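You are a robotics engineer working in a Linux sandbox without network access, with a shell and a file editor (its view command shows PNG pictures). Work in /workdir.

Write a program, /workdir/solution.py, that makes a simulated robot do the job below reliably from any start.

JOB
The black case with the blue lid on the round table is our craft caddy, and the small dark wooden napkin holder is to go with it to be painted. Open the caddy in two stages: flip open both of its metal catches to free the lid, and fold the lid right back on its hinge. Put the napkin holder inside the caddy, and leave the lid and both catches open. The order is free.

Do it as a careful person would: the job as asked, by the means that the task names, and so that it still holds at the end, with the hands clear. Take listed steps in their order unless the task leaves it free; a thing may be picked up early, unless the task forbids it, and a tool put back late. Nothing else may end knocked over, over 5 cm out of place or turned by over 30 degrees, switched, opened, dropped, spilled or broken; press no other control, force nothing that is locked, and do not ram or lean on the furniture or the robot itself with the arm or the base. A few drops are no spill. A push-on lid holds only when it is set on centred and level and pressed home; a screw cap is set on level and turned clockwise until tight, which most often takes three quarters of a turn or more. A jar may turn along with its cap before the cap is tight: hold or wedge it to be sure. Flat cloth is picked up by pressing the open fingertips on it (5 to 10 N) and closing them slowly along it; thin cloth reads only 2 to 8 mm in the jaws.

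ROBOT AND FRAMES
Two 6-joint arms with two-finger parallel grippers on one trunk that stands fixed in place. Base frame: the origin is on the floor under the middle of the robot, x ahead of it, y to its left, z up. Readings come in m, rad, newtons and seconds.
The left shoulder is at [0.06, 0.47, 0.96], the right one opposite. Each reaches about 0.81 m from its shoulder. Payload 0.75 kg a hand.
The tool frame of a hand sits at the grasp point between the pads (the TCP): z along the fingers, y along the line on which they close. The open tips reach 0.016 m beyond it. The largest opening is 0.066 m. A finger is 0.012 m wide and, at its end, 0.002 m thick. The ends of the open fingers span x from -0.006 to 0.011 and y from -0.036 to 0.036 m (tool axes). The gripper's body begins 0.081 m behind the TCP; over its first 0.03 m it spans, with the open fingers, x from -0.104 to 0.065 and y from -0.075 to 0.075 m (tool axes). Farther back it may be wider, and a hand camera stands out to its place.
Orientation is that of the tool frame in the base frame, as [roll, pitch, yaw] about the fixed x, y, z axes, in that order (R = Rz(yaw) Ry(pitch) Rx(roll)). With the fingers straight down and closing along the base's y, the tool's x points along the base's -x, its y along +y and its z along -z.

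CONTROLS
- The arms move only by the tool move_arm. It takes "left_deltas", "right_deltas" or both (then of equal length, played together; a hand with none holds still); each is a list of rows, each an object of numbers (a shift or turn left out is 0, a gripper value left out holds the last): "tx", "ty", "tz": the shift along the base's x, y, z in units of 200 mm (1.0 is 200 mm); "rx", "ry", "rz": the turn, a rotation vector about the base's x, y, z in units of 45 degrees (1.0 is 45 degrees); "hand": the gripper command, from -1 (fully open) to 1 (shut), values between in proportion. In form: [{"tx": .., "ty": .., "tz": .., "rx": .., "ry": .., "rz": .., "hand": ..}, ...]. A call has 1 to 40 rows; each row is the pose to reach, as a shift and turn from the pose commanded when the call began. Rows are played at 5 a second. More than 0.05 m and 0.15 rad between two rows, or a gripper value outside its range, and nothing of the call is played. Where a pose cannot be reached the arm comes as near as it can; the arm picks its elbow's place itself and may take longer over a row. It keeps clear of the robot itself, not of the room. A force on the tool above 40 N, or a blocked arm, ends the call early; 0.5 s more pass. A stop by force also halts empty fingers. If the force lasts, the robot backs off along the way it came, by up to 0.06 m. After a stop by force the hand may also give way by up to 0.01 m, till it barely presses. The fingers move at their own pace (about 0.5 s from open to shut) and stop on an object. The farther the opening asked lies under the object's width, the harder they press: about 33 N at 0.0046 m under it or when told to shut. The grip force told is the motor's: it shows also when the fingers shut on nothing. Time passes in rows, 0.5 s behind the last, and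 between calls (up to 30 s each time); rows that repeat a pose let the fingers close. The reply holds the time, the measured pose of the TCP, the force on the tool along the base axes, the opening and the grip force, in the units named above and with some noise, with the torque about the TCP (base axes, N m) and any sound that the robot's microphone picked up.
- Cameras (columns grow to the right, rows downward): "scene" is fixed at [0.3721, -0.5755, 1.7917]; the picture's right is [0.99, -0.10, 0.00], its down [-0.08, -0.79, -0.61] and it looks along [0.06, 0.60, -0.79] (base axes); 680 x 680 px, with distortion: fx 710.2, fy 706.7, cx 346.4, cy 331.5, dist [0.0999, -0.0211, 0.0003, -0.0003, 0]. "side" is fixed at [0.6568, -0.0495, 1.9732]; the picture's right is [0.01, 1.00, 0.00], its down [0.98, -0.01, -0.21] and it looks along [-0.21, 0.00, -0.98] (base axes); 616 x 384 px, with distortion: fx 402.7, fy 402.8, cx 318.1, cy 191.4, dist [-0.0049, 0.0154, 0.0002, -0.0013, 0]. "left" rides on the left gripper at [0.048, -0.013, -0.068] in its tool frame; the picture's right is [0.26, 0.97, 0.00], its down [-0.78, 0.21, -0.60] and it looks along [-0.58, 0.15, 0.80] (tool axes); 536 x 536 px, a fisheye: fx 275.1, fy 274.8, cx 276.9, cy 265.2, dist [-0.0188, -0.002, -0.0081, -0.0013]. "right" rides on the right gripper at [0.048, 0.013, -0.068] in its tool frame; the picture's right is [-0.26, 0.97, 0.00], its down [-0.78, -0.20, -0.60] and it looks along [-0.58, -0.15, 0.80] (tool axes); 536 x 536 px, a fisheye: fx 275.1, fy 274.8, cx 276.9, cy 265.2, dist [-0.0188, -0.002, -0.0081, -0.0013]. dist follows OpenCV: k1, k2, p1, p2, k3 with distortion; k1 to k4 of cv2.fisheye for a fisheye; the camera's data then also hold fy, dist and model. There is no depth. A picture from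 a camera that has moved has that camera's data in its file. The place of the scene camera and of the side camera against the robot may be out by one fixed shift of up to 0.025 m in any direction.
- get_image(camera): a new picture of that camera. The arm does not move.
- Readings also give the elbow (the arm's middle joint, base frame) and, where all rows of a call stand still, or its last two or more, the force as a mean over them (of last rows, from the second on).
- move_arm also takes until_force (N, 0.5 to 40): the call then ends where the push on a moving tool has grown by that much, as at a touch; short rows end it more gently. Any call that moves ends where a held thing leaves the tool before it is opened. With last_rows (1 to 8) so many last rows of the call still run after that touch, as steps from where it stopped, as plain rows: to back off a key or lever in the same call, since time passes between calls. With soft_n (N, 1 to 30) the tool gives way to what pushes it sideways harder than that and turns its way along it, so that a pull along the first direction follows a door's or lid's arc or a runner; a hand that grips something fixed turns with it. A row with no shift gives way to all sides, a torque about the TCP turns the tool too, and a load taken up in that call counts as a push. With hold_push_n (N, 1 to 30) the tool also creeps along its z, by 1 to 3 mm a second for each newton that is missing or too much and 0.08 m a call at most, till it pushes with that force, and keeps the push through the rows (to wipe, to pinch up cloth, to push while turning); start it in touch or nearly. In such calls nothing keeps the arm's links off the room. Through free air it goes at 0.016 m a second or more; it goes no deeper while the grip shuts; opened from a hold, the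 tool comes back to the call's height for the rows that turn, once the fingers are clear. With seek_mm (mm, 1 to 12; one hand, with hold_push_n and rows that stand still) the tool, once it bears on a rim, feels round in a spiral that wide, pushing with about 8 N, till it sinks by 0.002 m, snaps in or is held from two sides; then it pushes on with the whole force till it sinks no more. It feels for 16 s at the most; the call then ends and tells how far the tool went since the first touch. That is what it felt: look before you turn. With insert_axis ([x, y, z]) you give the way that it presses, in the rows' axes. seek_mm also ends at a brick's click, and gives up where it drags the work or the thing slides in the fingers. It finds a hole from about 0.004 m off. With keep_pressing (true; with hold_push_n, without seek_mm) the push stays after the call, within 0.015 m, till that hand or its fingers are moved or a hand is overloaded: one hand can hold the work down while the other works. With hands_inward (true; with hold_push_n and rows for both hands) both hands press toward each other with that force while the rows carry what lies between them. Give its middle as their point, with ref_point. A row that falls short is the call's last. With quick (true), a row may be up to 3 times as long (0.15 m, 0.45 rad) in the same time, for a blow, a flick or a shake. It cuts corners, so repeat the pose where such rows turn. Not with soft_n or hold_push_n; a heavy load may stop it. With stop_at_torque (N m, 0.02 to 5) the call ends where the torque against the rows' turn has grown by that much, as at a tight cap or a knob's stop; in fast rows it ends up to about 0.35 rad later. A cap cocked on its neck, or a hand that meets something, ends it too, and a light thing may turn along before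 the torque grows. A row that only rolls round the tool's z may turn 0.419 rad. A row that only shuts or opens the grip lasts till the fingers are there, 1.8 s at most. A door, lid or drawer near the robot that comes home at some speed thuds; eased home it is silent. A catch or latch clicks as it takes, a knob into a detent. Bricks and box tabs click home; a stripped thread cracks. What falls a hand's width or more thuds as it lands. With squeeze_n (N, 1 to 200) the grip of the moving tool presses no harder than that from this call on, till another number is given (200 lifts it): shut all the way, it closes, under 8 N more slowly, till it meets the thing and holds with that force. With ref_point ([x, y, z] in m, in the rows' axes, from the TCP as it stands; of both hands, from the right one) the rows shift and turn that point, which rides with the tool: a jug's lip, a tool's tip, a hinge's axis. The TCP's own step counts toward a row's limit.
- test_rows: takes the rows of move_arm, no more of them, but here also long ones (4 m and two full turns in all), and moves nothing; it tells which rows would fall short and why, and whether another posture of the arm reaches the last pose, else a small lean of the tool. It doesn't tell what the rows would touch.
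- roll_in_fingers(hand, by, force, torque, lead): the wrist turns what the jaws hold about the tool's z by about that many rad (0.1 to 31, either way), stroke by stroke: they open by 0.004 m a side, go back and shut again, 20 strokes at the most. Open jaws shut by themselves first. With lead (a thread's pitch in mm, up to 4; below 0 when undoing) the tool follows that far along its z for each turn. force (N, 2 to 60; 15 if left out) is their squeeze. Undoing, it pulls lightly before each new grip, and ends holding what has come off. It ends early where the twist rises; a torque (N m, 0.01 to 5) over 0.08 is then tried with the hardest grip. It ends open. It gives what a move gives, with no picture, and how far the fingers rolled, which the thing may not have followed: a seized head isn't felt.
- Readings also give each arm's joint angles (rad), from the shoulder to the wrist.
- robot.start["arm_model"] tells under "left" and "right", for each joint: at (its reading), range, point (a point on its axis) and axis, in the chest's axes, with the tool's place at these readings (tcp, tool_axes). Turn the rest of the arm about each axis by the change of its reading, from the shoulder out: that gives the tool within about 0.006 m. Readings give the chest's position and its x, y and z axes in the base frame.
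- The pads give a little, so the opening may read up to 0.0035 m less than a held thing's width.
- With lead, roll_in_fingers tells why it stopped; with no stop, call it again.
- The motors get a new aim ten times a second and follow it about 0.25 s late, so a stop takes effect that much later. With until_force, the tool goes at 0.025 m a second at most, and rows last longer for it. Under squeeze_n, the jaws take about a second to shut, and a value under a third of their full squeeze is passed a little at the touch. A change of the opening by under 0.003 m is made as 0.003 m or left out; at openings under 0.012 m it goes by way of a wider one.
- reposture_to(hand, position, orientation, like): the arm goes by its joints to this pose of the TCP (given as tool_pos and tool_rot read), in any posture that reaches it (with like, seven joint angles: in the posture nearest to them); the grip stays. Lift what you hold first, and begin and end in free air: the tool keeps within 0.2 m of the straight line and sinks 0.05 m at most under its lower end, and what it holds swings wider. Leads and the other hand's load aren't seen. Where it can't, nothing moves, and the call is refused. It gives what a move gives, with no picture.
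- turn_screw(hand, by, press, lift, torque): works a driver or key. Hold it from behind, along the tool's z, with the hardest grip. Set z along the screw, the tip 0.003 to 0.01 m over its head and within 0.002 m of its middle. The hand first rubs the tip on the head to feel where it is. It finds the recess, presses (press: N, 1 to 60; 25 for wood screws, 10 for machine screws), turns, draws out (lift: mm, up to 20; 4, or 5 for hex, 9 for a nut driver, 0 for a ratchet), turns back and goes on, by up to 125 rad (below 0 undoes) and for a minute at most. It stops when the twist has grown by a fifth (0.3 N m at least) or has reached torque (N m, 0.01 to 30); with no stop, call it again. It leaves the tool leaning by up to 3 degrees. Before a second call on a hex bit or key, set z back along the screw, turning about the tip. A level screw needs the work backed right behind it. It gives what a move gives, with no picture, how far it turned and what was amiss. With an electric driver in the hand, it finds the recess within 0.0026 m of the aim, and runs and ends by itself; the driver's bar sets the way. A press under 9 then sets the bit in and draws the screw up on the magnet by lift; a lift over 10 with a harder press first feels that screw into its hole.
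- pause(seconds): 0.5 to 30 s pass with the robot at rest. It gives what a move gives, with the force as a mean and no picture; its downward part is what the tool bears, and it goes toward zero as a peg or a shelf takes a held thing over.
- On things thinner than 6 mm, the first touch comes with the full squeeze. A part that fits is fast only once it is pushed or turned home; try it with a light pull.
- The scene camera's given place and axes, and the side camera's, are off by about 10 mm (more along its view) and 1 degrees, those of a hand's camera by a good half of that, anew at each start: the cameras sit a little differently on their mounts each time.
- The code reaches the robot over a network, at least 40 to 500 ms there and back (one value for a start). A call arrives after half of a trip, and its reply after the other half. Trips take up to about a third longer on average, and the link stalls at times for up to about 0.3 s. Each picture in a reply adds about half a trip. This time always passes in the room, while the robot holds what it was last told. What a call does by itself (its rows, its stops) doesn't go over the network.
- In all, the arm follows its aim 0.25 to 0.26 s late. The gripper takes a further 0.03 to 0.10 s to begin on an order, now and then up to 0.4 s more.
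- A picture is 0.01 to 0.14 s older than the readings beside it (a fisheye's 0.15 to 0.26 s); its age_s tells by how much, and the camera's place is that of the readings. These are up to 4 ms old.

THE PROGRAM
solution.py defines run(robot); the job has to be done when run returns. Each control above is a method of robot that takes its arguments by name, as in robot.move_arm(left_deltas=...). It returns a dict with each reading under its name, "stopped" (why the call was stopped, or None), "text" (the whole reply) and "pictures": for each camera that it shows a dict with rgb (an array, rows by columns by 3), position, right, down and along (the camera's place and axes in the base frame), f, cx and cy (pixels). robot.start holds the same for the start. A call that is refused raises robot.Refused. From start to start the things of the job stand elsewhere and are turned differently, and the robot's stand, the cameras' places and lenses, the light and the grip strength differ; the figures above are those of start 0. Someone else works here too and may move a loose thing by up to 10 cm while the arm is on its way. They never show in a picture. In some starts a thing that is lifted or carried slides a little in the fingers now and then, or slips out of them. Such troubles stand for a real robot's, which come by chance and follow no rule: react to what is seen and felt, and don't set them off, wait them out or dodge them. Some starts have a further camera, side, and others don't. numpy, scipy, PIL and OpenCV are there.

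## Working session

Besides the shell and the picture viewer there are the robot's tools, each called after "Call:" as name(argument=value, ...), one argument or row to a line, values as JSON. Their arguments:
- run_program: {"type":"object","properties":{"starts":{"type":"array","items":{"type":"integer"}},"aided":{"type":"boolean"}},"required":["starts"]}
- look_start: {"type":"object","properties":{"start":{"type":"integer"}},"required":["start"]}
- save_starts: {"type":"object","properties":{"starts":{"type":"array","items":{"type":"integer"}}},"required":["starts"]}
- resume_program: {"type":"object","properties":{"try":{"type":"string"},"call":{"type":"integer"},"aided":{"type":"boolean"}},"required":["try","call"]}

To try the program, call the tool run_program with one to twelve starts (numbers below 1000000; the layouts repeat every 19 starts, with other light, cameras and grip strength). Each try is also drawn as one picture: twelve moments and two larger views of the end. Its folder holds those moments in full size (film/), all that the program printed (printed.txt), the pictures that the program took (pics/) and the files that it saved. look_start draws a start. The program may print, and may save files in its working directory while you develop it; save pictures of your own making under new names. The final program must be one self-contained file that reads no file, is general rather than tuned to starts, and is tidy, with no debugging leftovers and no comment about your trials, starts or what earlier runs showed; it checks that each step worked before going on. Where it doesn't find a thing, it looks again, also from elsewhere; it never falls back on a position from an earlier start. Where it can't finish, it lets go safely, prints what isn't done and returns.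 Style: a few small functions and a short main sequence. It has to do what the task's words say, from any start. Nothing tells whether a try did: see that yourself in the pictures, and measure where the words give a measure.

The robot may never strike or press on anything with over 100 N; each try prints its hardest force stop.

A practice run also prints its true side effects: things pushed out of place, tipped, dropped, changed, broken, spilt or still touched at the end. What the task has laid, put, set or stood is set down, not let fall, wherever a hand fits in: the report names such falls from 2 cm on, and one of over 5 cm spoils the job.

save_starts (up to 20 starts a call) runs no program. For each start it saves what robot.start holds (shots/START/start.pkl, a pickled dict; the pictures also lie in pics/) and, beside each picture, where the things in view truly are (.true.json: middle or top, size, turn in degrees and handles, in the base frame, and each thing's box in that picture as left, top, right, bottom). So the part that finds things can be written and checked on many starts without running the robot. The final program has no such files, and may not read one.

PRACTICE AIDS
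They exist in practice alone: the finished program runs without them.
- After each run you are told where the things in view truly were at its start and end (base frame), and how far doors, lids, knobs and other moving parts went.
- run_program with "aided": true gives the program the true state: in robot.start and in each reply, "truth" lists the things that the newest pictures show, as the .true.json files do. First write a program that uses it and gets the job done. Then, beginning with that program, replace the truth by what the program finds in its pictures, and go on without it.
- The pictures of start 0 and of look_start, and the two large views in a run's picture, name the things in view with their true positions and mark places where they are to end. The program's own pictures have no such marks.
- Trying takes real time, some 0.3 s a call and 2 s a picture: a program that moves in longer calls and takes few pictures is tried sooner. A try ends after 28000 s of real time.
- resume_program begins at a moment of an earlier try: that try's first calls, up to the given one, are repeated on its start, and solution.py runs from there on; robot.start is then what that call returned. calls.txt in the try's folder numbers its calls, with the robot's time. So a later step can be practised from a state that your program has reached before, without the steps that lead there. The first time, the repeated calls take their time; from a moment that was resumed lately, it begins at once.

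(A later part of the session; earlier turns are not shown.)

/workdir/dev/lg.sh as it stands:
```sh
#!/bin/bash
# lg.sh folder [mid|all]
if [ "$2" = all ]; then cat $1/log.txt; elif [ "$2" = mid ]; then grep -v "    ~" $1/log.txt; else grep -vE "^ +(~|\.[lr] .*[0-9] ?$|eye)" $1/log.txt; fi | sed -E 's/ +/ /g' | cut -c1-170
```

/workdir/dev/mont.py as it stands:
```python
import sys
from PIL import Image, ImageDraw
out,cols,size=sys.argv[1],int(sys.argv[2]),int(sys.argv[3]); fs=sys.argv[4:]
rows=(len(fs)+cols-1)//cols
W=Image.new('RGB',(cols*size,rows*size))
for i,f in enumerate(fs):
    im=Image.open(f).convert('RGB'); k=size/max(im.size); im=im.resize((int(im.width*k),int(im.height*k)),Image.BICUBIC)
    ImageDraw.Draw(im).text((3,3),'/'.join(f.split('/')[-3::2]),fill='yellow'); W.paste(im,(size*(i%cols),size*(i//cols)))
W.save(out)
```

Call:
run_program(
  starts=[316,317,318,319,320,321,322,325,329,340,341,348],
)

```text
start 316: the program ran to its end; ended at 247 s after 111 calls; force stops 0; side effects: none; picture: runs/049_start316/film.png
truly, at the start (base frame, m): left catch of the tool box middle [0.412, 0.116, 0.987], turned to -0.0 degrees (shut 0.0, open 95.0); right catch of the tool box middle [0.369, -0.104, 0.987], turned to -0.0 degrees (shut 0.0, open 95.0); tool box lid middle [0.499, -0.016, 0.997], turned to -0.0 degrees (shut 0.0, open 105.0); napkin holder middle [0.484, 0.289, 0.867], turned 15.0 degrees; tool box middle [0.5, -0.016, 0.891], turned -101.0 degrees; blue reel of thread middle [0.461, -0.4, 0.85], turned 90.0 degrees
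truly, at the end (base frame, m): left catch of the tool box middle [0.37, 0.126, 0.93], turned to 95.0 degrees (shut 0.0, open 95.0); right catch of the tool box middle [0.327, -0.094, 0.93], turned to 95.0 degrees (shut 0.0, open 95.0); tool box lid middle [0.681, -0.048, 1.047], turned to 105.0 degrees (shut 0.0, open 105.0); napkin holder middle [0.529, -0.048, 0.871], turned -71.0 degrees; tool box middle [0.51, -0.015, 0.891], turned -101.0 degrees
truly, parts that move: left catch of the tool box turns from 0 (shut) to 95 (open) degrees: -0 at the start, -0 to 95 on the way, 95 at the end; right catch of the tool box turns from 0 (shut) to 95 (open) degrees: -0 at the start, -0 to 95 on the way, 95 at the end; tool box lid turns from 0 (shut) to 105 (open) degrees: -0 at the start, -0 to 105 on the way, 105 at the end
Setback: the fingers missed the napkin holder.

start 317: the program ran to its end; ended at 158 s after 48 calls; force stops 0; side effects: none; picture: runs/049_start317/film.png
truly, at the start (base frame, m): left catch of the tool box middle [0.384, 0.051, 0.987], turned to -0.0 degrees (shut 0.0, open 95.0); right catch of the tool box middle [0.508, -0.136, 0.987], turned to -0.0 degrees (shut 0.0, open 95.0); tool box lid middle [0.538, 0.018, 0.997], turned to -0.0 degrees (shut 0.0, open 105.0); napkin holder middle [0.569, 0.329, 0.867], turned 118.0 degrees; tool box middle [0.539, 0.019, 0.891], turned -56.0 degrees; blue reel of thread middle [0.5, -0.325, 0.85], turned 90.0 degrees
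truly, at the end (base frame, m): left catch of the tool box middle [0.384, 0.051, 0.987], turned to -0.0 degrees (shut 0.0, open 95.0); right catch of the tool box middle [0.508, -0.136, 0.987], turned to -0.0 degrees (shut 0.0, open 95.0); tool box lid middle [0.538, 0.018, 0.997], turned to -0.0 degrees (shut 0.0, open 105.0); napkin holder middle [0.569, 0.329, 0.867], turned 118.0 degrees; tool box middle [0.539, 0.019, 0.891], turned -56.0 degrees
truly, parts that move: left catch of the tool box turns from 0 (shut) to 95 (open) degrees: -0 at the start, -0 to -0 on the way, -0 at the end; right catch of the tool box turns from 0 (shut) to 95 (open) degrees: -0 at the start, -0 to -0 on the way, -0 at the end; tool box lid turns from 0 (shut) to 105 (open) degrees: -0 at the start, -0 to -0 on the way, -0 at the end
Setback: the napkin holder is not to be seen.
Setback: the napkin holder is not to be seen.
Setback: the napkin holder is not to be seen.
Not done: all of the job, as the caddy and the napkin holder were not both found.

start 318: the program ran to its end; ended at 345 s after 144 calls; force stops 0; side effects: none; picture: runs/049_start318/film.png
truly, at the start (base frame, m): left catch of the tool box middle [0.395, -0.038, 0.987], turned to -0.0 degrees (shut 0.0, open 95.0); right catch of the tool box middle [0.617, -0.01, 0.987], turned to -0.0 degrees (shut 0.0, open 95.0); tool box lid middle [0.492, 0.086, 0.997], turned to -0.0 degrees (shut 0.0, open 105.0); napkin holder middle [0.573, 0.325, 0.867], turned -168.0 degrees; tool box middle [0.492, 0.087, 0.891], turned 7.0 degrees; blue reel of thread middle [0.5, -0.369, 0.85], turned 90.0 degrees
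truly, at the end (base frame, m): left catch of the tool box middle [0.357, -0.049, 0.93], turned to 95.0 degrees (shut 0.0, open 95.0); right catch of the tool box middle [0.577, -0.09, 0.93], turned to 95.0 degrees (shut 0.0, open 95.0); tool box lid middle [0.529, 0.263, 1.047], turned to 105.0 degrees (shut 0.0, open 105.0); napkin holder middle [0.401, 0.11, 0.871], turned -175.0 degrees; tool box middle [0.497, 0.092, 0.891], turned -11.0 degrees
truly, parts that move: left catch of the tool box turns from 0 (shut) to 95 (open) degrees: -0 at the start, -0 to 95 on the way, 95 at the end; right catch of the tool box turns from 0 (shut) to 95 (open) degrees: -0 at the start, -0 to 95 on the way, 95 at the end; tool box lid turns from 0 (shut) to 105 (open) degrees: -0 at the start, -0 to 105 on the way, 105 at the end
Setback: the napkin holder has slid in the fingers.

start 319: the program ran to its end; ended at 255 s after 107 calls; force stops 0; side effects: none; picture: runs/049_start319/film.png
truly, at the start (base frame, m): left catch of the tool box middle [0.52, -0.121, 0.987], turned to -0.0 degrees (shut 0.0, open 95.0); right catch of the tool box middle [0.533, -0.345, 0.987], turned to -0.0 degrees (shut 0.0, open 95.0); tool box lid middle [0.637, -0.226, 0.997], turned to -0.0 degrees (shut 0.0, open 105.0); napkin holder middle [0.423, 0.143, 0.867], turned 110.0 degrees; tool box middle [0.638, -0.226, 0.891], turned -87.0 degrees; blue reel of thread middle [0.5, -0.564, 0.85], turned 90.0 degrees; table window left curtain middle [0.603, 0.716, 1.288], slid to 0.0 (shut 0.0, open 0.2)
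truly, at the end (base frame, m): left catch of the tool box middle [0.476, -0.122, 0.93], turned to 95.0 degrees (shut 0.0, open 95.0); right catch of the tool box middle [0.492, -0.346, 0.93], turned to 95.0 degrees (shut 0.0, open 95.0); tool box lid middle [0.822, -0.211, 1.047], turned to 105.0 degrees (shut 0.0, open 105.0); napkin holder middle [0.669, -0.193, 0.871], turned 64.0 degrees; tool box middle [0.648, -0.223, 0.891], turned -86.0 degrees; table window left curtain middle [0.603, 0.716, 1.288], slid to 0.0 (shut 0.0, open 0.2)
truly, parts that move: left catch of the tool box turns from 0 (shut) to 95 (open) degrees: -0 at the start, -0 to 95 on the way, 95 at the end; right catch of the tool box turns from 0 (shut) to 95 (open) degrees: -0 at the start, -0 to 95 on the way, 95 at the end; tool box lid turns from 0 (shut) to 105 (open) degrees: -0 at the start, -0 to 105 on the way, 105 at the end; table window left curtain slides from 0 (shut) to 200 (open) mm: 0 at the start, 0 to 0 on the way, 0 at the end

start 320: the program ran to its end; ended at 331 s after 142 calls; force stops 0; side effects: none; picture: runs/049_start320/film.png
truly, at the start (base frame, m): left catch of the tool box middle [0.601, -0.047, 0.987], turned to -0.0 degrees (shut 0.0, open 95.0); right catch of the tool box middle [0.378, -0.056, 0.987], turned to -0.0 degrees (shut 0.0, open 95.0); tool box lid middle [0.494, -0.162, 0.997], turned to -0.0 degrees (shut 0.0, open 105.0); napkin holder middle [0.548, 0.33, 0.867], turned 4.0 degrees; tool box middle [0.494, -0.163, 0.891], turned -178.0 degrees; blue reel of thread middle [0.5, -0.415, 0.85], turned 90.0 degrees
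truly, at the end (base frame, m): left catch of the tool box middle [0.603, 0.007, 0.93], turned to 95.0 degrees (shut 0.0, open 95.0); right catch of the tool box middle [0.379, -0.002, 0.93], turned to 95.0 degrees (shut 0.0, open 95.0); tool box lid middle [0.505, -0.336, 1.047], turned to 105.0 degrees (shut 0.0, open 105.0); napkin holder middle [0.553, -0.161, 0.871], turned 167.0 degrees; tool box middle [0.498, -0.161, 0.891], turned -178.0 degrees
truly, parts that move: left catch of the tool box turns from 0 (shut) to 95 (open) degrees: -0 at the start, -0 to 95 on the way, 95 at the end; right catch of the tool box turns from 0 (shut) to 95 (open) degrees: -0 at the start, -0 to 95 on the way, 95 at the end; tool box lid turns from 0 (shut) to 105 (open) degrees: -0 at the start, -0 to 105 on the way, 105 at the end

start 321: the program ran to its end; ended at 305 s after 141 calls; force stops 0; side effects: none; picture: runs/049_start321/film.png
truly, at the start (base frame, m): left catch of the tool box middle [0.684, 0.144, 0.987], turned to -0.0 degrees (shut 0.0, open 95.0); right catch of the tool box middle [0.462, 0.111, 0.987], turned to -0.0 degrees (shut 0.0, open 95.0); tool box lid middle [0.589, 0.018, 0.997], turned to -0.0 degrees (shut 0.0, open 105.0); napkin holder middle [0.491, 0.253, 0.867], turned 178.0 degrees; tool box middle [0.589, 0.017, 0.891], turned -172.0 degrees; blue reel of thread middle [0.5, -0.429, 0.85], turned 90.0 degrees; table window left curtain middle [0.603, 0.716, 1.288], slid to 0.0 (shut 0.0, open 0.2)
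truly, at the end (base frame, m): left catch of the tool box middle [0.704, 0.194, 0.93], turned to 95.0 degrees (shut 0.0, open 95.0); right catch of the tool box middle [0.481, 0.216, 0.93], turned to 95.0 degrees (shut 0.0, open 95.0); tool box lid middle [0.56, -0.133, 1.047], turned to 105.0 degrees (shut 0.0, open 105.0); napkin holder middle [0.516, 0.029, 0.871], turned 176.0 degrees; tool box middle [0.577, 0.041, 0.891], turned 174.0 degrees; table window left curtain middle [0.603, 0.716, 1.288], slid to 0.0 (shut 0.0, open 0.2)
truly, parts that move: left catch of the tool box turns from 0 (shut) to 95 (open) degrees: -0 at the start, -0 to 95 on the way, 95 at the end; right catch of the tool box turns from 0 (shut) to 95 (open) degrees: -0 at the start, -0 to 95 on the way, 95 at the end; tool box lid turns from 0 (shut) to 105 (open) degrees: -0 at the start, -0 to 105 on the way, 105 at the end; table window left curtain slides from 0 (shut) to 200 (open) mm: 0 at the start, 0 to 0 on the way, 0 at the end
Setback: the caddy didn't come along.

start 322: the program ran to its end; ended at 325 s after 148 calls; force stops 0; side effects: none; picture: runs/049_start322/film.png
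truly, at the start (base frame, m): left catch of the tool box middle [0.621, 0.055, 0.987], turned to -0.0 degrees (shut 0.0, open 95.0); right catch of the tool box middle [0.454, -0.095, 0.987], turned to -0.0 degrees (shut 0.0, open 95.0); tool box lid middle [0.611, -0.102, 0.997], turned to -0.0 degrees (shut 0.0, open 105.0); napkin holder middle [0.475, 0.3, 0.867], turned 103.0 degrees; tool box middle [0.612, -0.103, 0.891], turned -138.0 degrees; blue reel of thread middle [0.5, -0.429, 0.85], turned 90.0 degrees
truly, at the end (base frame, m): left catch of the tool box middle [0.619, 0.086, 0.93], turned to 95.0 degrees (shut 0.0, open 95.0); right catch of the tool box middle [0.437, -0.044, 0.93], turned to 95.0 degrees (shut 0.0, open 95.0); tool box lid middle [0.724, -0.255, 1.047], turned to 105.0 degrees (shut 0.0, open 105.0); napkin holder middle [0.663, -0.076, 0.884], turned -57.0 degrees; tool box middle [0.623, -0.113, 0.891], turned -145.0 degrees
truly, parts that move: left catch of the tool box turns from 0 (shut) to 95 (open) degrees: -0 at the start, -0 to 95 on the way, 95 at the end; right catch of the tool box turns from 0 (shut) to 95 (open) degrees: -0 at the start, -0 to 95 on the way, 95 at the end; tool box lid turns from 0 (shut) to 105 (open) degrees: -0 at the start, -0 to 105 on the way, 105 at the end

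start 325: the program ran to its end; ended at 371 s after 151 calls; force stops 0; side effects: none; picture: runs/049_start325/film.png
truly, at the start (base frame, m): left catch of the tool box middle [0.562, 0.134, 0.987], turned to -0.0 degrees (shut 0.0, open 95.0); right catch of the tool box middle [0.352, 0.055, 0.987], turned to -0.0 degrees (shut 0.0, open 95.0); tool box lid middle [0.496, -0.009, 0.997], turned to -0.0 degrees (shut 0.0, open 105.0); napkin holder middle [0.516, 0.269, 0.867], turned -104.0 degrees; tool box middle [0.496, -0.01, 0.891], turned -159.0 degrees; blue reel of thread middle [0.5, -0.378, 0.85], turned 90.0 degrees
truly, at the end (base frame, m): left catch of the tool box middle [0.534, 0.16, 0.93], turned to 95.0 degrees (shut 0.0, open 95.0); right catch of the tool box middle [0.326, 0.077, 0.93], turned to 95.0 degrees (shut 0.0, open 95.0); tool box lid middle [0.555, -0.196, 1.047], turned to 105.0 degrees (shut 0.0, open 105.0); napkin holder middle [0.519, -0.041, 0.871], turned -158.0 degrees; tool box middle [0.49, -0.034, 0.891], turned -158.0 degrees
truly, parts that move: left catch of the tool box turns from 0 (shut) to 95 (open) degrees: -0 at the start, -0 to 95 on the way, 95 at the end; right catch of the tool box turns from 0 (shut) to 95 (open) degrees: -0 at the start, -0 to 95 on the way, 95 at the end; tool box lid turns from 0 (shut) to 105 (open) degrees: -0 at the start, -0 to 105 on the way, 105 at the end

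start 329: the program ran to its end; ended at 615 s after 242 calls; force stops 0; side effects: none; picture: runs/049_start329/film.png
truly, at the start (base frame, m): left catch of the tool box middle [0.491, -0.206, 0.987], turned to -0.0 degrees (shut 0.0, open 95.0); right catch of the tool box middle [0.66, -0.353, 0.987], turned to -0.0 degrees (shut 0.0, open 95.0); tool box lid middle [0.648, -0.196, 0.997], turned to -0.0 degrees (shut 0.0, open 105.0); napkin holder middle [0.544, 0.286, 0.867], turned 60.0 degrees; tool box middle [0.649, -0.195, 0.891], turned -41.0 degrees; blue reel of thread middle [0.55, -0.484, 0.85], turned 90.0 degrees
truly, at the end (base frame, m): left catch of the tool box middle [0.444, -0.225, 0.93], turned to 95.0 degrees (shut 0.0, open 95.0); right catch of the tool box middle [0.638, -0.349, 0.987], turned to 0.0 degrees (shut 0.0, open 95.0); tool box lid middle [0.639, -0.192, 0.997], turned to -0.0 degrees (shut 0.0, open 105.0); napkin holder middle [0.544, 0.286, 0.867], turned 60.0 degrees; tool box middle [0.64, -0.191, 0.891], turned -46.0 degrees
truly, parts that move: left catch of the tool box turns from 0 (shut) to 95 (open) degrees: -0 at the start, -0 to 95 on the way, 95 at the end; right catch of the tool box turns from 0 (shut) to 95 (open) degrees: -0 at the start, -0 to -0 on the way, 0 at the end; tool box lid turns from 0 (shut) to 105 (open) degrees: -0 at the start, -0 to -0 on the way, -0 at the end
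Setback: a catch isn't right open.
Setback: a catch isn't right open.
Setback: a catch isn't right open.
Setback: a catch isn't right open.
Setback: the lid isn't right back.
Setback: the lid isn't right back.
Setback: the lid isn't right back.
Setback: the lid isn't right back.
Setback: the lid isn't right back.
Setback: the lid isn't right back.
Not done: the lid and the napkin holder.

start 340: the program ran to its end; ended at 335 s after 146 calls; force stops 0; side effects: none; picture: runs/049_start340/film.png
truly, at the start (base frame, m): left catch of the tool box middle [0.684, 0.144, 0.987], turned to -0.0 degrees (shut 0.0, open 95.0); right catch of the tool box middle [0.462, 0.111, 0.987], turned to -0.0 degrees (shut 0.0, open 95.0); tool box lid middle [0.589, 0.018, 0.997], turned to -0.0 degrees (shut 0.0, open 105.0); napkin holder middle [0.491, 0.253, 0.867], turned 178.0 degrees; tool box middle [0.589, 0.017, 0.891], turned -172.0 degrees; blue reel of thread middle [0.5, -0.429, 0.85], turned 90.0 degrees; table window left curtain middle [0.603, 0.716, 1.288], slid to 0.0 (shut 0.0, open 0.2)
truly, at the end (base frame, m): left catch of the tool box middle [0.695, 0.18, 0.93], turned to 95.0 degrees (shut 0.0, open 95.0); right catch of the tool box middle [0.472, 0.193, 0.93], turned to 95.0 degrees (shut 0.0, open 95.0); tool box lid middle [0.565, -0.152, 1.047], turned to 105.0 degrees (shut 0.0, open 105.0); napkin holder middle [0.534, 0.002, 0.871], turned 178.0 degrees; tool box middle [0.575, 0.022, 0.891], turned 177.0 degrees; table window left curtain middle [0.603, 0.716, 1.288], slid to 0.0 (shut 0.0, open 0.2)
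truly, parts that move: left catch of the tool box turns from 0 (shut) to 95 (open) degrees: -0 at the start, -0 to 95 on the way, 95 at the end; right catch of the tool box turns from 0 (shut) to 95 (open) degrees: -0 at the start, -0 to 95 on the way, 95 at the end; tool box lid turns from 0 (shut) to 105 (open) degrees: -0 at the start, -0 to 105 on the way, 105 at the end; table window left curtain slides from 0 (shut) to 200 (open) mm: 0 at the start, 0 to 0 on the way, 0 at the end
Setback: the caddy isn't back in its place.

start 341: the program ran to its end; ended at 321 s after 138 calls; force stops 0; side effects: none; picture: runs/049_start341/film.png
truly, at the start (base frame, m): left catch of the tool box middle [0.621, 0.055, 0.987], turned to -0.0 degrees (shut 0.0, open 95.0); right catch of the tool box middle [0.454, -0.095, 0.987], turned to -0.0 degrees (shut 0.0, open 95.0); tool box lid middle [0.611, -0.102, 0.997], turned to -0.0 degrees (shut 0.0, open 105.0); napkin holder middle [0.475, 0.3, 0.867], turned 103.0 degrees; tool box middle [0.612, -0.103, 0.891], turned -138.0 degrees; blue reel of thread middle [0.5, -0.429, 0.85], turned 90.0 degrees
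truly, at the end (base frame, m): left catch of the tool box middle [0.616, 0.091, 0.93], turned to 95.0 degrees (shut 0.0, open 95.0); right catch of the tool box middle [0.432, -0.037, 0.93], turned to 95.0 degrees (shut 0.0, open 95.0); tool box lid middle [0.718, -0.251, 1.047], turned to 105.0 degrees (shut 0.0, open 105.0); napkin holder middle [0.672, -0.052, 0.871], turned 54.0 degrees; tool box middle [0.618, -0.108, 0.891], turned -145.0 degrees
truly, parts that move: left catch of the tool box turns from 0 (shut) to 95 (open) degrees: -0 at the start, -0 to 95 on the way, 95 at the end; right catch of the tool box turns from 0 (shut) to 95 (open) degrees: -0 at the start, -0 to 95 on the way, 95 at the end; tool box lid turns from 0 (shut) to 105 (open) degrees: -0 at the start, -0 to 105 on the way, 105 at the end

start 348: the program ran to its end; ended at 331 s after 136 calls; force stops 0; side effects: none; picture: runs/049_start348/film.png
truly, at the start (base frame, m): left catch of the tool box middle [0.491, -0.206, 0.987], turned to -0.0 degrees (shut 0.0, open 95.0); right catch of the tool box middle [0.66, -0.353, 0.987], turned to -0.0 degrees (shut 0.0, open 95.0); tool box lid middle [0.648, -0.196, 0.997], turned to -0.0 degrees (shut 0.0, open 105.0); napkin holder middle [0.544, 0.286, 0.867], turned 60.0 degrees; tool box middle [0.649, -0.195, 0.891], turned -41.0 degrees; blue reel of thread middle [0.55, -0.484, 0.85], turned 90.0 degrees
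truly, at the end (base frame, m): left catch of the tool box middle [0.437, -0.265, 0.93], turned to 95.0 degrees (shut 0.0, open 95.0); right catch of the tool box middle [0.606, -0.412, 0.93], turned to 95.0 degrees (shut 0.0, open 95.0); tool box lid middle [0.744, -0.083, 1.047], turned to 105.0 degrees (shut 0.0, open 105.0); napkin holder middle [0.647, -0.2, 0.871], turned -11.0 degrees; tool box middle [0.63, -0.215, 0.891], turned -41.0 degrees
truly, parts that move: left catch of the tool box turns from 0 (shut) to 95 (open) degrees: -0 at the start, -0 to 95 on the way, 95 at the end; right catch of the tool box turns from 0 (shut) to 95 (open) degrees: -0 at the start, -0 to 95 on the way, 95 at the end; tool box lid turns from 0 (shut) to 105 (open) degrees: -0 at the start, -0 to 105 on the way, 105 at the end
```

```bash
cd /workdir/dev && ./lg.sh /workdir/runs/049_start317 | head -14; ls /workdir/runs/049_start317 | tr '\n' ' '; ls /workdir/runs/049_start317/pics | grep png | head -14 | tr '\n' ' '; echo; ./lg.sh /workdir/runs/049_start329 mid | head -75
```

```text
 register l #9 m0.92 new[-3 4 -2][ 0.7 -0. -0.2] z[-0. 0. 0.1 0.4 0.4 0.2]
 survey (0.539,0.021,-56) ['scene', 'side'] [array([ 510., -332.])] 
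 holder m0.42 (0.537,0.508,103) z0.830 
 holder m0.50 (0.568,0.330,119) z0.830 
 holder m0.43 (0.608,0.331,29) z0.828 
 holder m0.00 None 
 holder m0.16 (0.344,-0.446,61) z0.830 
PRINT Setback: the napkin holder is not to be seen.
 register l #23 m0.91 new[0 0 0][ 0.1 -0. 0. ] z[0. 0. 0.1 0.5 0.4 0.2]
 survey (0.539,0.021,-56) ['scene', 'side'] [array([ 509., -333.])] 
 holder m0.42 (0.537,0.508,103) z0.830 
 holder m0.53 (0.568,0.330,117) z0.830 
 holder m0.39 (0.608,0.330,28) z0.831 
 holder m0.00 None 
calls.txt film film.png log.txt ov009_reg.jpg ov010_hold.jpg ov011_hold.jpg ov013_hold.jpg ov018_hold.jpg ov023_reg.jpg ov024_hold.jpg ov025_hold.jpg ov027_hold.jpg ov032_hold.jpg ov037_reg.jpg ov038_hold.jpg ov039_hold.jpg ov041_hold.jpg ov046_hold.jpg pics printed.txt sag.pkl solution.py 000_left.png 000_right.png 000_scene.png 000_side.png 001_scene.png 002_side.png 011_left.png 012_scene.png 013_side.png 016_left.png 019_left.png 024_right.png 025_scene.png 026_side.png 
 eye left [ 3. -0.8 -0. ] m0.72
 eye right [ 2.2 6.6 -0.6] m0.79
 .l #3 n5 tip[-683 295 361] F[ 2 -2 -5] w66.0 d0.486 
 .l #5 n9 tip[-697 283 454] F[ 2 -4 -5] w66.0 d0.519 
 .r #6 n9 tip[ -35 -300 309] F[-12 -3 -11] w66.0 d0.487 
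 .r #8 n17 tip[-25 -66 308] F[-17 -6 -10] w66.0 d0.525 
 eye right [ 2.3 6.7 -0.7] m0.90
 register r #9 m0.95 new[-26 -4 -9][-3.9 -0.3 1.2] z[ 0.1 0.1 0.2 -2.7 1.1 -1.5]
 survey (0.647,-0.203,-41) ['scene', 'side'] [array([ 555., -466.])] 
 holder m0.80 (0.541,0.277,61) z0.830 
 track m0.81 (0.647,-0.203,-41) away 0 
== slide_caddy #11
 plan the caddy right cost 2.1 z [ 0. 1. -0.07] d0.384
 .r #12 n37 tip[ 2 -162 196] F[5 1 7] w66.0 d0.355 
 register r #14 m0.58 new[-5 4 0][-0.2 0.5 0.7] z[ 0.6 -0.1 0.4 -3.1 0.9 -1.1]
 .r #15 n4 tip[ -2 -126 131] F[-14 -1 6] w21.6 d0.371 
 .r #16 n2 tip[ -1 -126 132] F[-8 2 6] w21.6 d0.371 
 .r #17 n5 tip[ 0 -104 128] F[-19 -4 4] w21.6 d0.386 
 .r #18 n3 tip[ 1 -103 130] F[-14 -4 5] w8.1 d0.387 
 .r #19 n11 tip[ -13 -175 130] F[18 3 -9] w7.8 d0.331 
 .r #21 n3 tip[ -1 -105 130] F[17 4 -9] w7.8 d0.329 
 .r #22 n3 tip[ 0 -107 130] F[ 15 -1 -10] w35.9 d0.329 
 .r #23 n3 tip[ 0 -158 133] F[14 -1 -9] w35.9 d0.302 
 track m0.94 (0.589,-0.251,-41) away 75 
== release_catch #24 0.112
 plan a catch right cost 2.3 z [ 0.55 -0.07 -0.83] d0.569
 .r #25 n5 tip[ -15 -190 182] F[15 -2 -6] w35.9 d0.282 
 .r #27 n57 tip[ 85 -101 255] F[-24 -9 -12] w65.8 d0.568 
 register r #29 m0.93 new[ 4 -2 0][-0.1 -0.4 -0.1] z[ 0.6 -0. 0.3 -3.3 0.9 -0.9]
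 .r #30 n4 tip[118 -75 194] F[-25 -8 -7] w0.0 d0.571 
 .r #31 n4 tip[119 -73 182] F[23 10 13] w0.0 d0.559 
 pressed 16 above -0.1 tip[119 -73 182] F[23 10 13];
 .r #32 n9 tip[120 -73 186] F[19 8 15] w55.1 d0.559 
 .r #33 n5 tip[ 85 -102 254] F[-1 -2 -9] w55.4 d0.567 
 .r #34 n3 tip[ 85 -102 256] F[15 5 2] w66.0 d0.568 
 track m0.59 (0.588,-0.255,-42) away 78 
 register r #36 m0.91 new[0 0 0][-0.2 -0.1 0.1] z[ 0.6 0. 0.3 -3.3 0.8 -0.9]
 catches [0.0, 22.0]
== fold_catch #36 0.112
 plan a catch right cost 0.5 z [ 0.31 0.26 -0.91] d0.537
 .r #37 n13 tip[ 95 -140 267] F[22 4 11] w66.0 d0.533 
 register r #39 m0.83 new[0 0 0][ 0.1 -0.1 0.2] z[ 0.6 0.1 0.2 -3.3 0.8 -1. ]
 .r #40 n4 tip[109 -90 199] F[-21 -3 -7] w0.0 d0.535 
 .r #41 n28 tip[ 113 -165 86] F[3 2 8] w0.0 d0.442 
 .r #42 n9 tip[ 95 -143 264] F[-20 -4 -13] w0.0 d0.531 
 .r #43 n3 tip[ 96 -143 265] F[-15 -2 -10] w66.0 d0.532 
 track m0.82 (0.587,-0.255,-42) away 79 
 register r #45 m0.82 new[0 0 0][ 0.1 -0.1 0. ] z[ 0.6 0.1 0.2 -3.3 0.8 -1. ]
 catches [0.0, 22.0]
PRINT Setback: a catch isn't right open.
 track m0.82 (0.587,-0.255,-42) away 79 
== fold_catch #46 0.112
 plan a catch right cost 2.5 z [ 0.31 0.26 -0.91] d0.537
 .r #47 n13 tip[ 92 -142 263] F[22 3 10] w66.0 d0.530 
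 register r #49 m0.83 new[0 0 0][ 0.1 -0.1 0.1] z[ 0.6 0.1 0.2 -3.3 0.8 -1. ]
 .r #50 n4 tip[114 -92 199] F[-19 -4 -6] w0.0 d0.537 
 .r #51 n28 tip[ 112 -165 90] F[4 1 6] w0.0 d0.441 
 .r #52 n8 tip[ 93 -142 263] F[-20 -2 -11] w0.0 d0.530 
 .r #53 n3 tip[ 94 -142 264] F[-20 -3 -12] w65.8 d0.531 
 track m0.81 (0.587,-0.255,-42) away 79 
 register r #55 m0.82 new[0 0 0][ 0.1 -0.1 0.1] z[ 0.6 0.1 0.2 -3.3 0.8 -1. ]
 catches [0.0, 22.0]
PRINT Setback: a catch isn't right open.
 track m0.81 (0.587,-0.255,-42) away 79 
== fold_catch #56 0.112
 plan a catch right cost 4.5 z [ 0.31 0.26 -0.91] d0.536
 .r #57 n13 tip[ 92 -142 263] F[17 2 7] w65.8 d0.531 
 register r #59 m0.83 new[0 0 0][ 0. -0.1 0.1] z[ 0.5 0.1 0.2 -3.3 0.8 -1. ]
 .r #60 n4 tip[114 -90 198] F[-20 -3 -7] w0.0 d0.537 
 .r #61 n28 tip[ 112 -166 88] F[3 1 7] w0.0 d0.440 
 .r #62 n8 tip[ 93 -141 265] F[-20 -4 -12] w0.0 d0.530 
 .r #63 n3 tip[ 93 -142 265] F[-17 -2 -9] w66.0 d0.531 
 track m0.82 (0.587,-0.256,-42) away 79 
 register r #65 m0.82 new[0 0 0][ 0.1 -0.1 0. ] z[ 0.5 0.2 0.2 -3.3 0.8 -1. ]
 catches [0.0, 22.0]
```

```bash
cd /workdir && sed -n 76,304p src/2_models.py
```

```text
FINGER = [Solid(np.vstack([grid((-0.0006, 0.0093), (0, 0.002), [0.0153]),
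                           grid((-0.0175, 0.02), (0.0044, 0.022), [-0.035])]), DARK),
          Solid(grid((-0.024, 0.03), (0.004, 0.04), (-0.085, -0.031)), IGNORED)]


def lid_turn(angle):
    return spin(U, -np.asarray(angle, float), HINGE)


def catch_turn(u, angle):
    return shift(u * U) @ spin(U, float(angle), PIVOT)


def caddy_shape(catches, lid):
    return BODY + placed(lid_turn(lid), LID) + [s for u, a in catches.items() for s in placed(catch_turn(u, a), CATCH)]


def finger_shape(width):
    one = placed(shift(width / 2 * V), FINGER)
    return one + placed(np.diag([1.0, -1, 1, 1]), one)


# ---------------------------------------------------------------- vision

class Picture:
    """A camera picture, the camera's pose, and solids (in the camera's frame) that hide part of the view."""

    def __init__(self, data):
        self.lens, self.cover = data, []
        axes = np.column_stack([data["right"], data["down"], data["along"]])
        self.pose = pose(data["position"], Rotation.from_matrix(axes))
        rgb = np.asarray(data["rgb"], np.float32)
        self.channels = {"blue": rgb[..., 2] - rgb[..., 0], "dark": -60 * np.log(rgb.max(-1) + 12),
                         "tint": gaussian_filter(np.log(rgb + 12) @ [90, 0, 90j], 1)}

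    def pixels(self, points):
        """Rows and columns of points given in the camera's frame."""
        lens, k = self.lens, self.lens["dist"]
        x, y, z = np.moveaxis(points, -1, 0)
        if lens["model"] == "fisheye":
            r = np.hypot(x, y) + 1e-12
            t = np.arctan2(r, z)
            s = np.where(t < 1.07, t * np.polyval([*k[::-1], 1], t * t), 9) / r
            a, b = x * s, y * s
        else:
            x, y = x / z, y / z
            r = np.minimum(x * x + y * y, 1.5)
            s = 1 + r * (k[0] + r * (k[1] + r * k[4]))
            a, b = x * s + 2 * k[2] * x * y + k[3] * (r + 2 * x * x), y * s + k[2] * (r + 2 * y * y) + 2 * k[3] * x * y
        return [lens["fy"] * b + lens["cy"], lens["f"] * a + lens["cx"]]

    def sample(self, channel, points, blur=0):
        return map_coordinates(gaussian_filter(self.channels[channel], blur), self.pixels(points), order=1, cval=np.nan)

    def see(self, channel, points, blur=0):
        return self.sample(channel, apply(inv(self.pose), points), blur)

    def cast(self, solids, rays):
        """Which solid each ray meets first (-1: none), and its kind."""
        solids = solids + self.cover
        depths = np.array([s.depth(rays) for s in solids])
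        first = np.where(np.isfinite(depths.min(0)), depths.argmin(0), -1)
        return first, np.array([s.kind for s in solids] + [BACKGROUND])[first]

    def shows(self, points):
        """Which of the points are in the picture and not hidden."""
        return np.isfinite(self.see("blue", points)) & (self.cast([], apply(inv(self.pose), points))[0] < 0)

    def edges(self, channel, solids, gap):
        """Visible edge points, normals one pixel long, and a function that turns steps across them into contrast.

        For the tint, any step on any edge counts; else only steps of the right sign, on outlines."""
        f = self.lens["f"]
        lines = [s.outline(gap / f, channel == "tint") for s in solids]
        points, normals = (np.vstack(part) for part in zip(*lines))
        owner = np.repeat(np.arange(len(lines)), [len(line[0]) for line in lines])
        normals *= norm(points, axis=1)[:, None] / f
        first, kinds = self.cast(solids, np.vstack([points + k * normals for k in (-2.5, -0.3, 0.3, 3)]))
        deep, inner, outer, beyond = kinds.reshape(4, -1)
        keep = (first.reshape(4, -1)[1] == owner) & (deep == inner) & (outer == beyond)
        keep &= np.isfinite(self.sample("blue", points))
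        if channel == "tint":
            keep &= np.maximum(inner, outer) < IGNORED
            return points[keep], normals[keep], np.abs
        keep &= (inner != outer) & (np.maximum(inner, outer) == BLUE) | (inner == DARK) & (outer == BACKGROUND)
        return points[keep], normals[keep], partial(np.multiply, np.sign(inner - outer)[keep])

    def search(self, channel, shape, T, moves, width):
        """T after that one of the moves which lays the shape's edges on the most contrast."""
        to_camera = inv(self.pose)
        points, normals, contrast = self.edges(channel, placed(to_camera @ T, shape), 10)
        inner, outer = (self.sample(channel, apply(to_camera @ moves @ self.pose, points + k * normals), width / 2)
                        for k in (-width, width))
        return moves[np.nan_to_num(np.clip(contrast(inner - outer), -40, 40)).sum(1).argmax()] @ T

    def offsets(self, channel, solids, reach):
        """Edge points, their normals, how many pixels off the picture has each edge, and whether it has one."""
        points, normals, contrast = self.edges(channel, solids, 4)
        across = self.sample(channel, points + np.multiply.outer(np.arange(-reach - 3, reach + 4), normals))
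        step = np.nan_to_num(contrast(sliding_window_view(across, 7, 0) @ [0.2, 0.4, 0.4, 0, -0.4, -0.4, -0.2])).T
        peak = (np.minimum(step, 60 + 0.2 * step) * (1 - 0.5 * np.linspace(-1, 1, 2 * reach + 1)**2)).argmax(1)
        j = np.clip(peak, 1, 2 * reach - 1)
        a, b, c = (step[np.arange(len(j)), j + k] for k in (-1, 0, 1))
        fraction = np.clip((a - c) / (2 * np.minimum(a + c - 2 * b, -1e-6)), -1, 1)
        return points, normals, j - reach + fraction, (b > 14) & (peak == j)

    def fit(self, channel, shape, T, slack, centre=None, reaches=(20, 14, 9, 6, 4, 3), shifted=(0, 0, 0)):
        """Lay the shape's edges on the picture's. Returns the pose, and the share of its visible edges that were found.

        slack is the covariance of its turn and shift, in the frame centre; shifted is how much of that T has used."""
        centre = T if centre is None else centre
        frame, prior, total = inv(centre) @ self.pose, inv(slack), np.r_[np.zeros(3), shifted]
        for reach in reaches:
            points, normals, off, found = self.offsets(channel, placed(inv(self.pose) @ T, shape), reach)
            n = normals @ frame[:3, :3].T / (normals**2).sum(1)[:, None]
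            J, off, x = np.hstack([np.cross(apply(frame, points), n), n])[found], off[found], np.zeros(6)
            for scale in np.maximum(0.7, 0.7 * reach * 0.6 ** np.arange(8)):
                weight = 0.2 / scale**2 / (1 + ((off - J @ x) / scale)**2)**2
                x = np.linalg.solve(J.T @ (weight[:, None] * J) + prior, J.T @ (weight * off) - prior @ total)
            total += x
            T = centre @ pose(x[3:], Rotation.from_rotvec(x[:3])) @ inv(centre) @ T
        return T, (np.abs(off - J @ x) < 1.3).sum() / (len(points) + 12)

    def votes(self, T, shapes, points):
        """How well each of the shapes tells which of the points (in T's frame) look blue."""
        T = inv(self.pose) @ T
        rays = apply(T, points)
        blue = self.sample("blue", rays)
        kinds = np.array([self.cast(placed(T, shape), rays)[1] for shape in shapes])
        vote = np.nan_to_num(np.clip(blue / np.nanpercentile(np.r_[blue, [60]], 90) - 0.45, -0.3, 0.3))
        return (kinds == BLUE) @ vote


ON_TABLE = spread(1e-4, 1e-4, 0.2, 0.05, 0.05, 1e-4)
SEEN_FROM_HAND = spread(0.04, 0.04, 0.2, 0.03, 0.03, 0.01)


def slides(reach, step, turns=(0,), centre=(0, 0, 0)):
    """Moves over the table."""
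    g = grid(*[np.arange(-reach, reach + 1e-6, step)] * 2, turns)
    return shift(g * [1, 1, 0]) @ spin(UP, g[:, 2], centre)


def find_caddy(picture):
    """Pose and match of the shut caddy, from the largest blue oblong at the height of its lid."""
    cells = grid(np.arange(0.1, 1.1, 0.008), np.arange(-0.7, 0.7, 0.008), [TABLE + 0.17]).reshape(125, -1, 3)
    blue = np.nan_to_num(np.clip(picture.see("blue", cells) - 15, 0, 55)).astype(np.float32)
    around = grid(range(-32, 33), range(-32, 33), [0]) * 0.008
    guesses = []
    for yaw in range(0, 180, 5):
        inside = (np.abs(apply(spin(UP, -yaw), around)) < (0.2, 0.104, 1)).all(1)
        score = cv2.filter2D(blue, -1, (inside / inside.sum()).reshape(65, 65), borderType=cv2.BORDER_CONSTANT)
        guesses.append((score.max(), yaw, cells.reshape(-1, 3)[score.argmax()]))
    _, yaw, middle = max(guesses, key=lambda g: g[0])
    shape, fits = caddy_shape(dict.fromkeys(CATCHES, 0), 0), []
    for T in level(shift(middle)) @ spin(UP, [yaw, yaw + 180]):
        T = picture.search("blue", shape, T, slides(0.04, 0.008, (-8, -4, 0, 4, 8), middle), 6)
        fits.append(picture.fit("blue", shape, T, spread(0.02, 0.02, 0.1, 0.03, 0.03, 0.02)))
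    return max(fits, key=lambda f: f[1])


def dark_shapes(picture, caddy):
    """Rough poses of dark shapes of the holder's size on the table, the likeliest first; and how dark each is."""
    spots = grid(np.arange(0.3, 0.9, 0.008), np.arange(-0.6, 0.62, 0.008), [TABLE])
    spots = spots[(np.abs(apply(inv(caddy), spots)) > (0.21, 0.115, 1)).any(1)]
    table = np.nanpercentile(picture.see("dark", spots), 35)
    spots = spots[picture.see("dark", spots + 0.02 * UP, 1) > table + 30]
    poses = (shift(spots)[:, None] @ spin(UP, np.arange(0, 180, 15))).reshape(-1, 4, 4)
    inner = grid(np.linspace(-0.042, 0.042, 4), (-0.02, 0.02), (0.008, 0.038, 0.066))
    outer = np.vstack([grid(np.linspace(-0.05, 0.05, 4), (-0.036, 0.036), (0, 0.08)),
                       grid((-0.061, 0.061), (-0.02, 0.02), (0, 0.08))])
    inside, outside = (np.clip(np.nan_to_num(picture.see("dark", apply(poses, p), 1) - table, nan=30), 15, 55)
                       for p in (inner, outer))
    order = np.argsort(outside.mean(1) - 2 * inside.mean(1))
    while len(order):
        yield poses[order[0]], np.mean(inside[order[0]] > 30)
        order = order[norm((poses[order] - poses[order[0]])[:, :3, 3], axis=1) > 0.012]


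def find_standing(picture, caddy, slack):
    """Pose and match of the likeliest napkin holder that stands on the table."""
    fits = [(None, 0)]
    for (guess, darkness), coarse in product(islice(dark_shapes(picture, caddy), 6), ((), (24, 16, 12))):
        T, match = picture.fit("dark", HOLDER, guess, slack, reaches=(*coarse, 8, 6, 4, 3))
        fits.append((T, match * darkness))
    return max(fits, key=lambda f: f[1])


def best_fit(picture, shape, guesses, slack):
    """Pose and match of the holder's shape, from the best of the guesses and from slides of that along its plates."""
    def best_of(poses):
        return max((picture.fit("tint", shape, T, slack, reaches=(10, 7, 5, 3)) for T in poses), key=lambda f: f[1])

    steps = np.arange(-0.03, 0.031, 0.003)
    return best_of(best_of(guesses)[0] @ shift([*np.outer(steps, U), *np.outer(steps, UP)]))


def find_nearby(picture, shape, T, rise):
    """Pose and match of the holder's shape, expected near T and at most rise above or below it."""
    moves = shift(grid(*[np.arange(-r, r + 1e-6, 0.003) for r in (0.036, 0.036, rise)]))
    guesses = [picture.search("tint", shape, spin(UP, turn, T[:3, 3]) @ T, moves, 4) for turn in range(-8, 9, 4)]
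    return best_fit(picture, shape, guesses, spread(*[0.04] * 3, *[0.01] * 3))


def find_lying(picture, point):
    """Pose and match of the holder, resting on any of its sides near that point of the ground."""
    guesses = [picture.search("tint", HOLDER, shift(point) @ spin(UP, turn) @ rest, slides(0.08, 0.004), 3)
               for rest in RESTS for turn in range(0, 360, 12)]
    T, match = best_fit(picture, HOLDER, guesses, spread(0.03, 0.03, 0.15, 0.01, 0.01, 0.008))
    return T, match * min(1, 2 * picture.shows(apply(T, HOLDER_POINTS)).mean())


def find_in_hand(picture, tool, T):
    """Pose and match of the holder, thought to be at T. It may have slid and swung, or be held by its other plate."""
    steps = np.arange(-0.018, 0.019, 0.003)
    moves = tool @ shift(grid(steps, [0], steps)) @ inv(tool)
    loads = inv(tool) @ T @ shift(np.outer((0, 2), V * apply(inv(T) @ tool, TIP)))
    guesses = [picture.search("tint", HOLDER, tool @ spin(V, angle, TIP) @ shift(out * UP) @ load, moves, 5)
               for load, angle, out in product(loads, range(-56, 57, 8), (-0.01, 0.012))]
    return best_fit(picture, HOLDER, guesses, spread(0.01, 0.2, 0.01, 0.012, 0.001, 0.012))


def find_clutter(picture):
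    """Middles of small deep blue things, such as reels, that stand free on the table."""
    cells = grid(np.linspace(0.36, 0.8, 111), np.arange(-0.66, 0.5, 0.004), [TABLE + 0.02]).reshape(111, -1, 3)
    brightness = np.exp(-picture.see("dark", cells) / 60)
    labels, count = label(picture.see("blue", cells) > np.maximum(40, 0.32 * brightness))
    blobs = [cells[labels == k + 1] for k in range(count)]
    return [blob.mean(0) for blob in blobs if 8 < len(blob) < 200 and picture.shows(blob).all()]
```

```bash
cd /workdir/dev && R=/workdir/runs; ./py mont.py /tmp/m1.png 3 536 $R/049_start317/ov010_hold.jpg $R/049_start317/ov011_hold.jpg $R/049_start317/ov013_hold.jpg $R/049_start329/ov029_reg.jpg $R/049_start329/ov036_reg.jpg $R/049_start329/ov045_reg.jpg
```

```text
(no output)
```

View /tmp/m1.png

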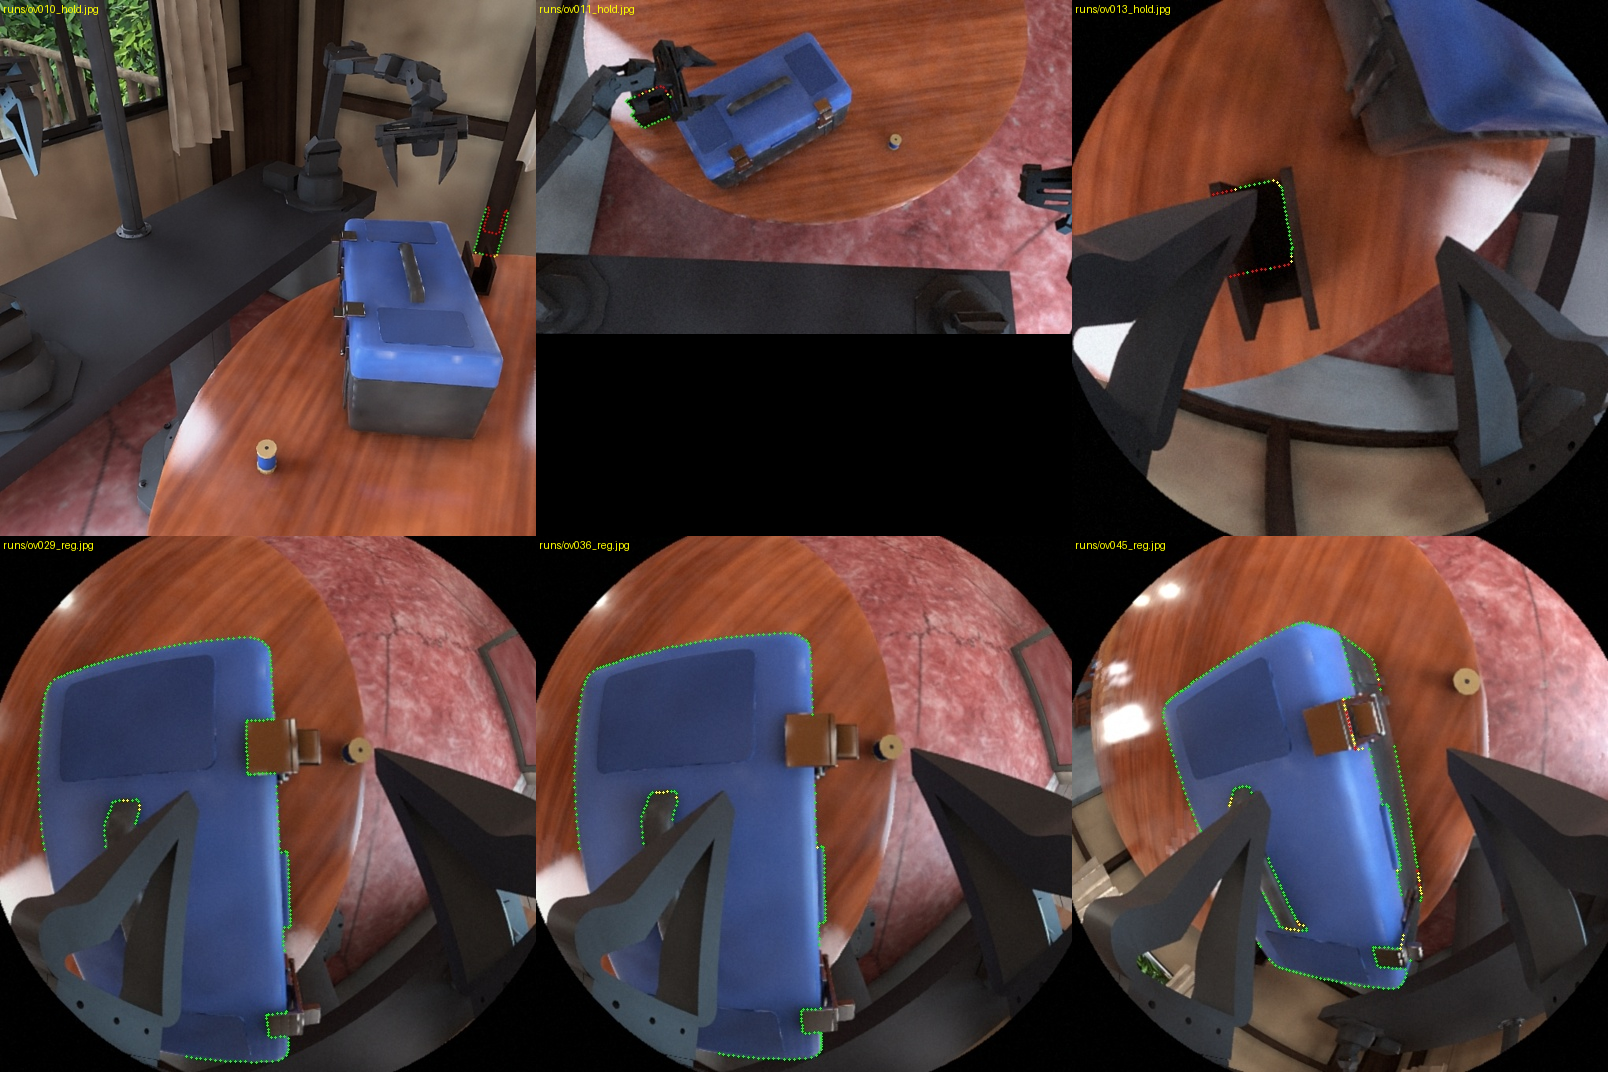

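```bash
cd /workdir/dev && ls /workdir/runs/049_start329/pics | grep png | head -24 | tr '\n' ' '; diff <(sed -n '/def votes/,/^$/p' ../src_044/2_models.py) <(sed -n '/def votes/,/^$/p' ../src/2_models.py); diff <(sed -n '/def read_catch/,/^$/p' ../src_044/5_job.py) <(sed -n '/def read_catch/,/^$/p' ../src/5_job.py); diff <(sed -n '/def release_catch/,/^$/p' ../src_044/5_job.py) <(sed -n '/def release_catch/,/^$/p' ../src/5_job.py); grep -c "stays shut" /workdir/runs/04[3-9]_*/printed.txt | grep -v ":0"
```

```text
000_left.png 000_right.png 000_scene.png 000_side.png 001_scene.png 002_side.png 011_right.png 012_scene.png 013_scene.png 016_scene.png 017_right.png 024_scene.png 028_scene.png 033_scene.png 034_right.png 041_scene.png 042_right.png 044_scene.png 045_right.png 051_scene.png 052_right.png 053_scene.png 055_scene.png 056_right.png 0a1,9
>     def votes(self, T, shapes, points):
>         """How well each of the shapes tells which of the points (in T's frame) look blue."""
>         T = inv(self.pose) @ T
>         rays = apply(T, points)
>         blue = self.sample("blue", rays)
>         kinds = np.array([self.cast(placed(T, shape), rays)[1] for shape in shapes])
>         vote = np.nan_to_num(np.clip(blue / np.nanpercentile(np.r_[blue, [60]], 90) - 0.45, -0.3, 0.3))
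>         return (kinds == BLUE) @ vote
> 
8c8
<         self.catches[u] = angles[picture.likeliest(self.caddy, shapes, points)]
---
>         self.catches[u] = angles[picture.votes(self.caddy, shapes, points).argmax()]
1,2c1,2
< def release_catch(table, u, attempt):
<     """Press the shut fingertips on the lid behind the hook and spread them: one holds the caddy, one pushes the hook."""
---
> def release_catch(table, u):
>     """Press the fingertips on the lid behind the hook and spread them: one holds the caddy, one pushes the hook."""
5,6c5,6
<     above, near, on_lid = shift((0, 0.002, -0.002)[attempt % 3] * inward) @ plan.path
<     land(arm, near, on_lid, inward, 20 if attempt else 16)
---
>     above, near, on_lid = shift((0, 0.002, -0.002)[table.attempt % 3] * inward) @ plan.path
>     land(arm, near, on_lid, inward, 20 if table.attempt else 16)
/workdir/runs/043_start113/printed.txt:1
/workdir/runs/046_start113/printed.txt:1
```

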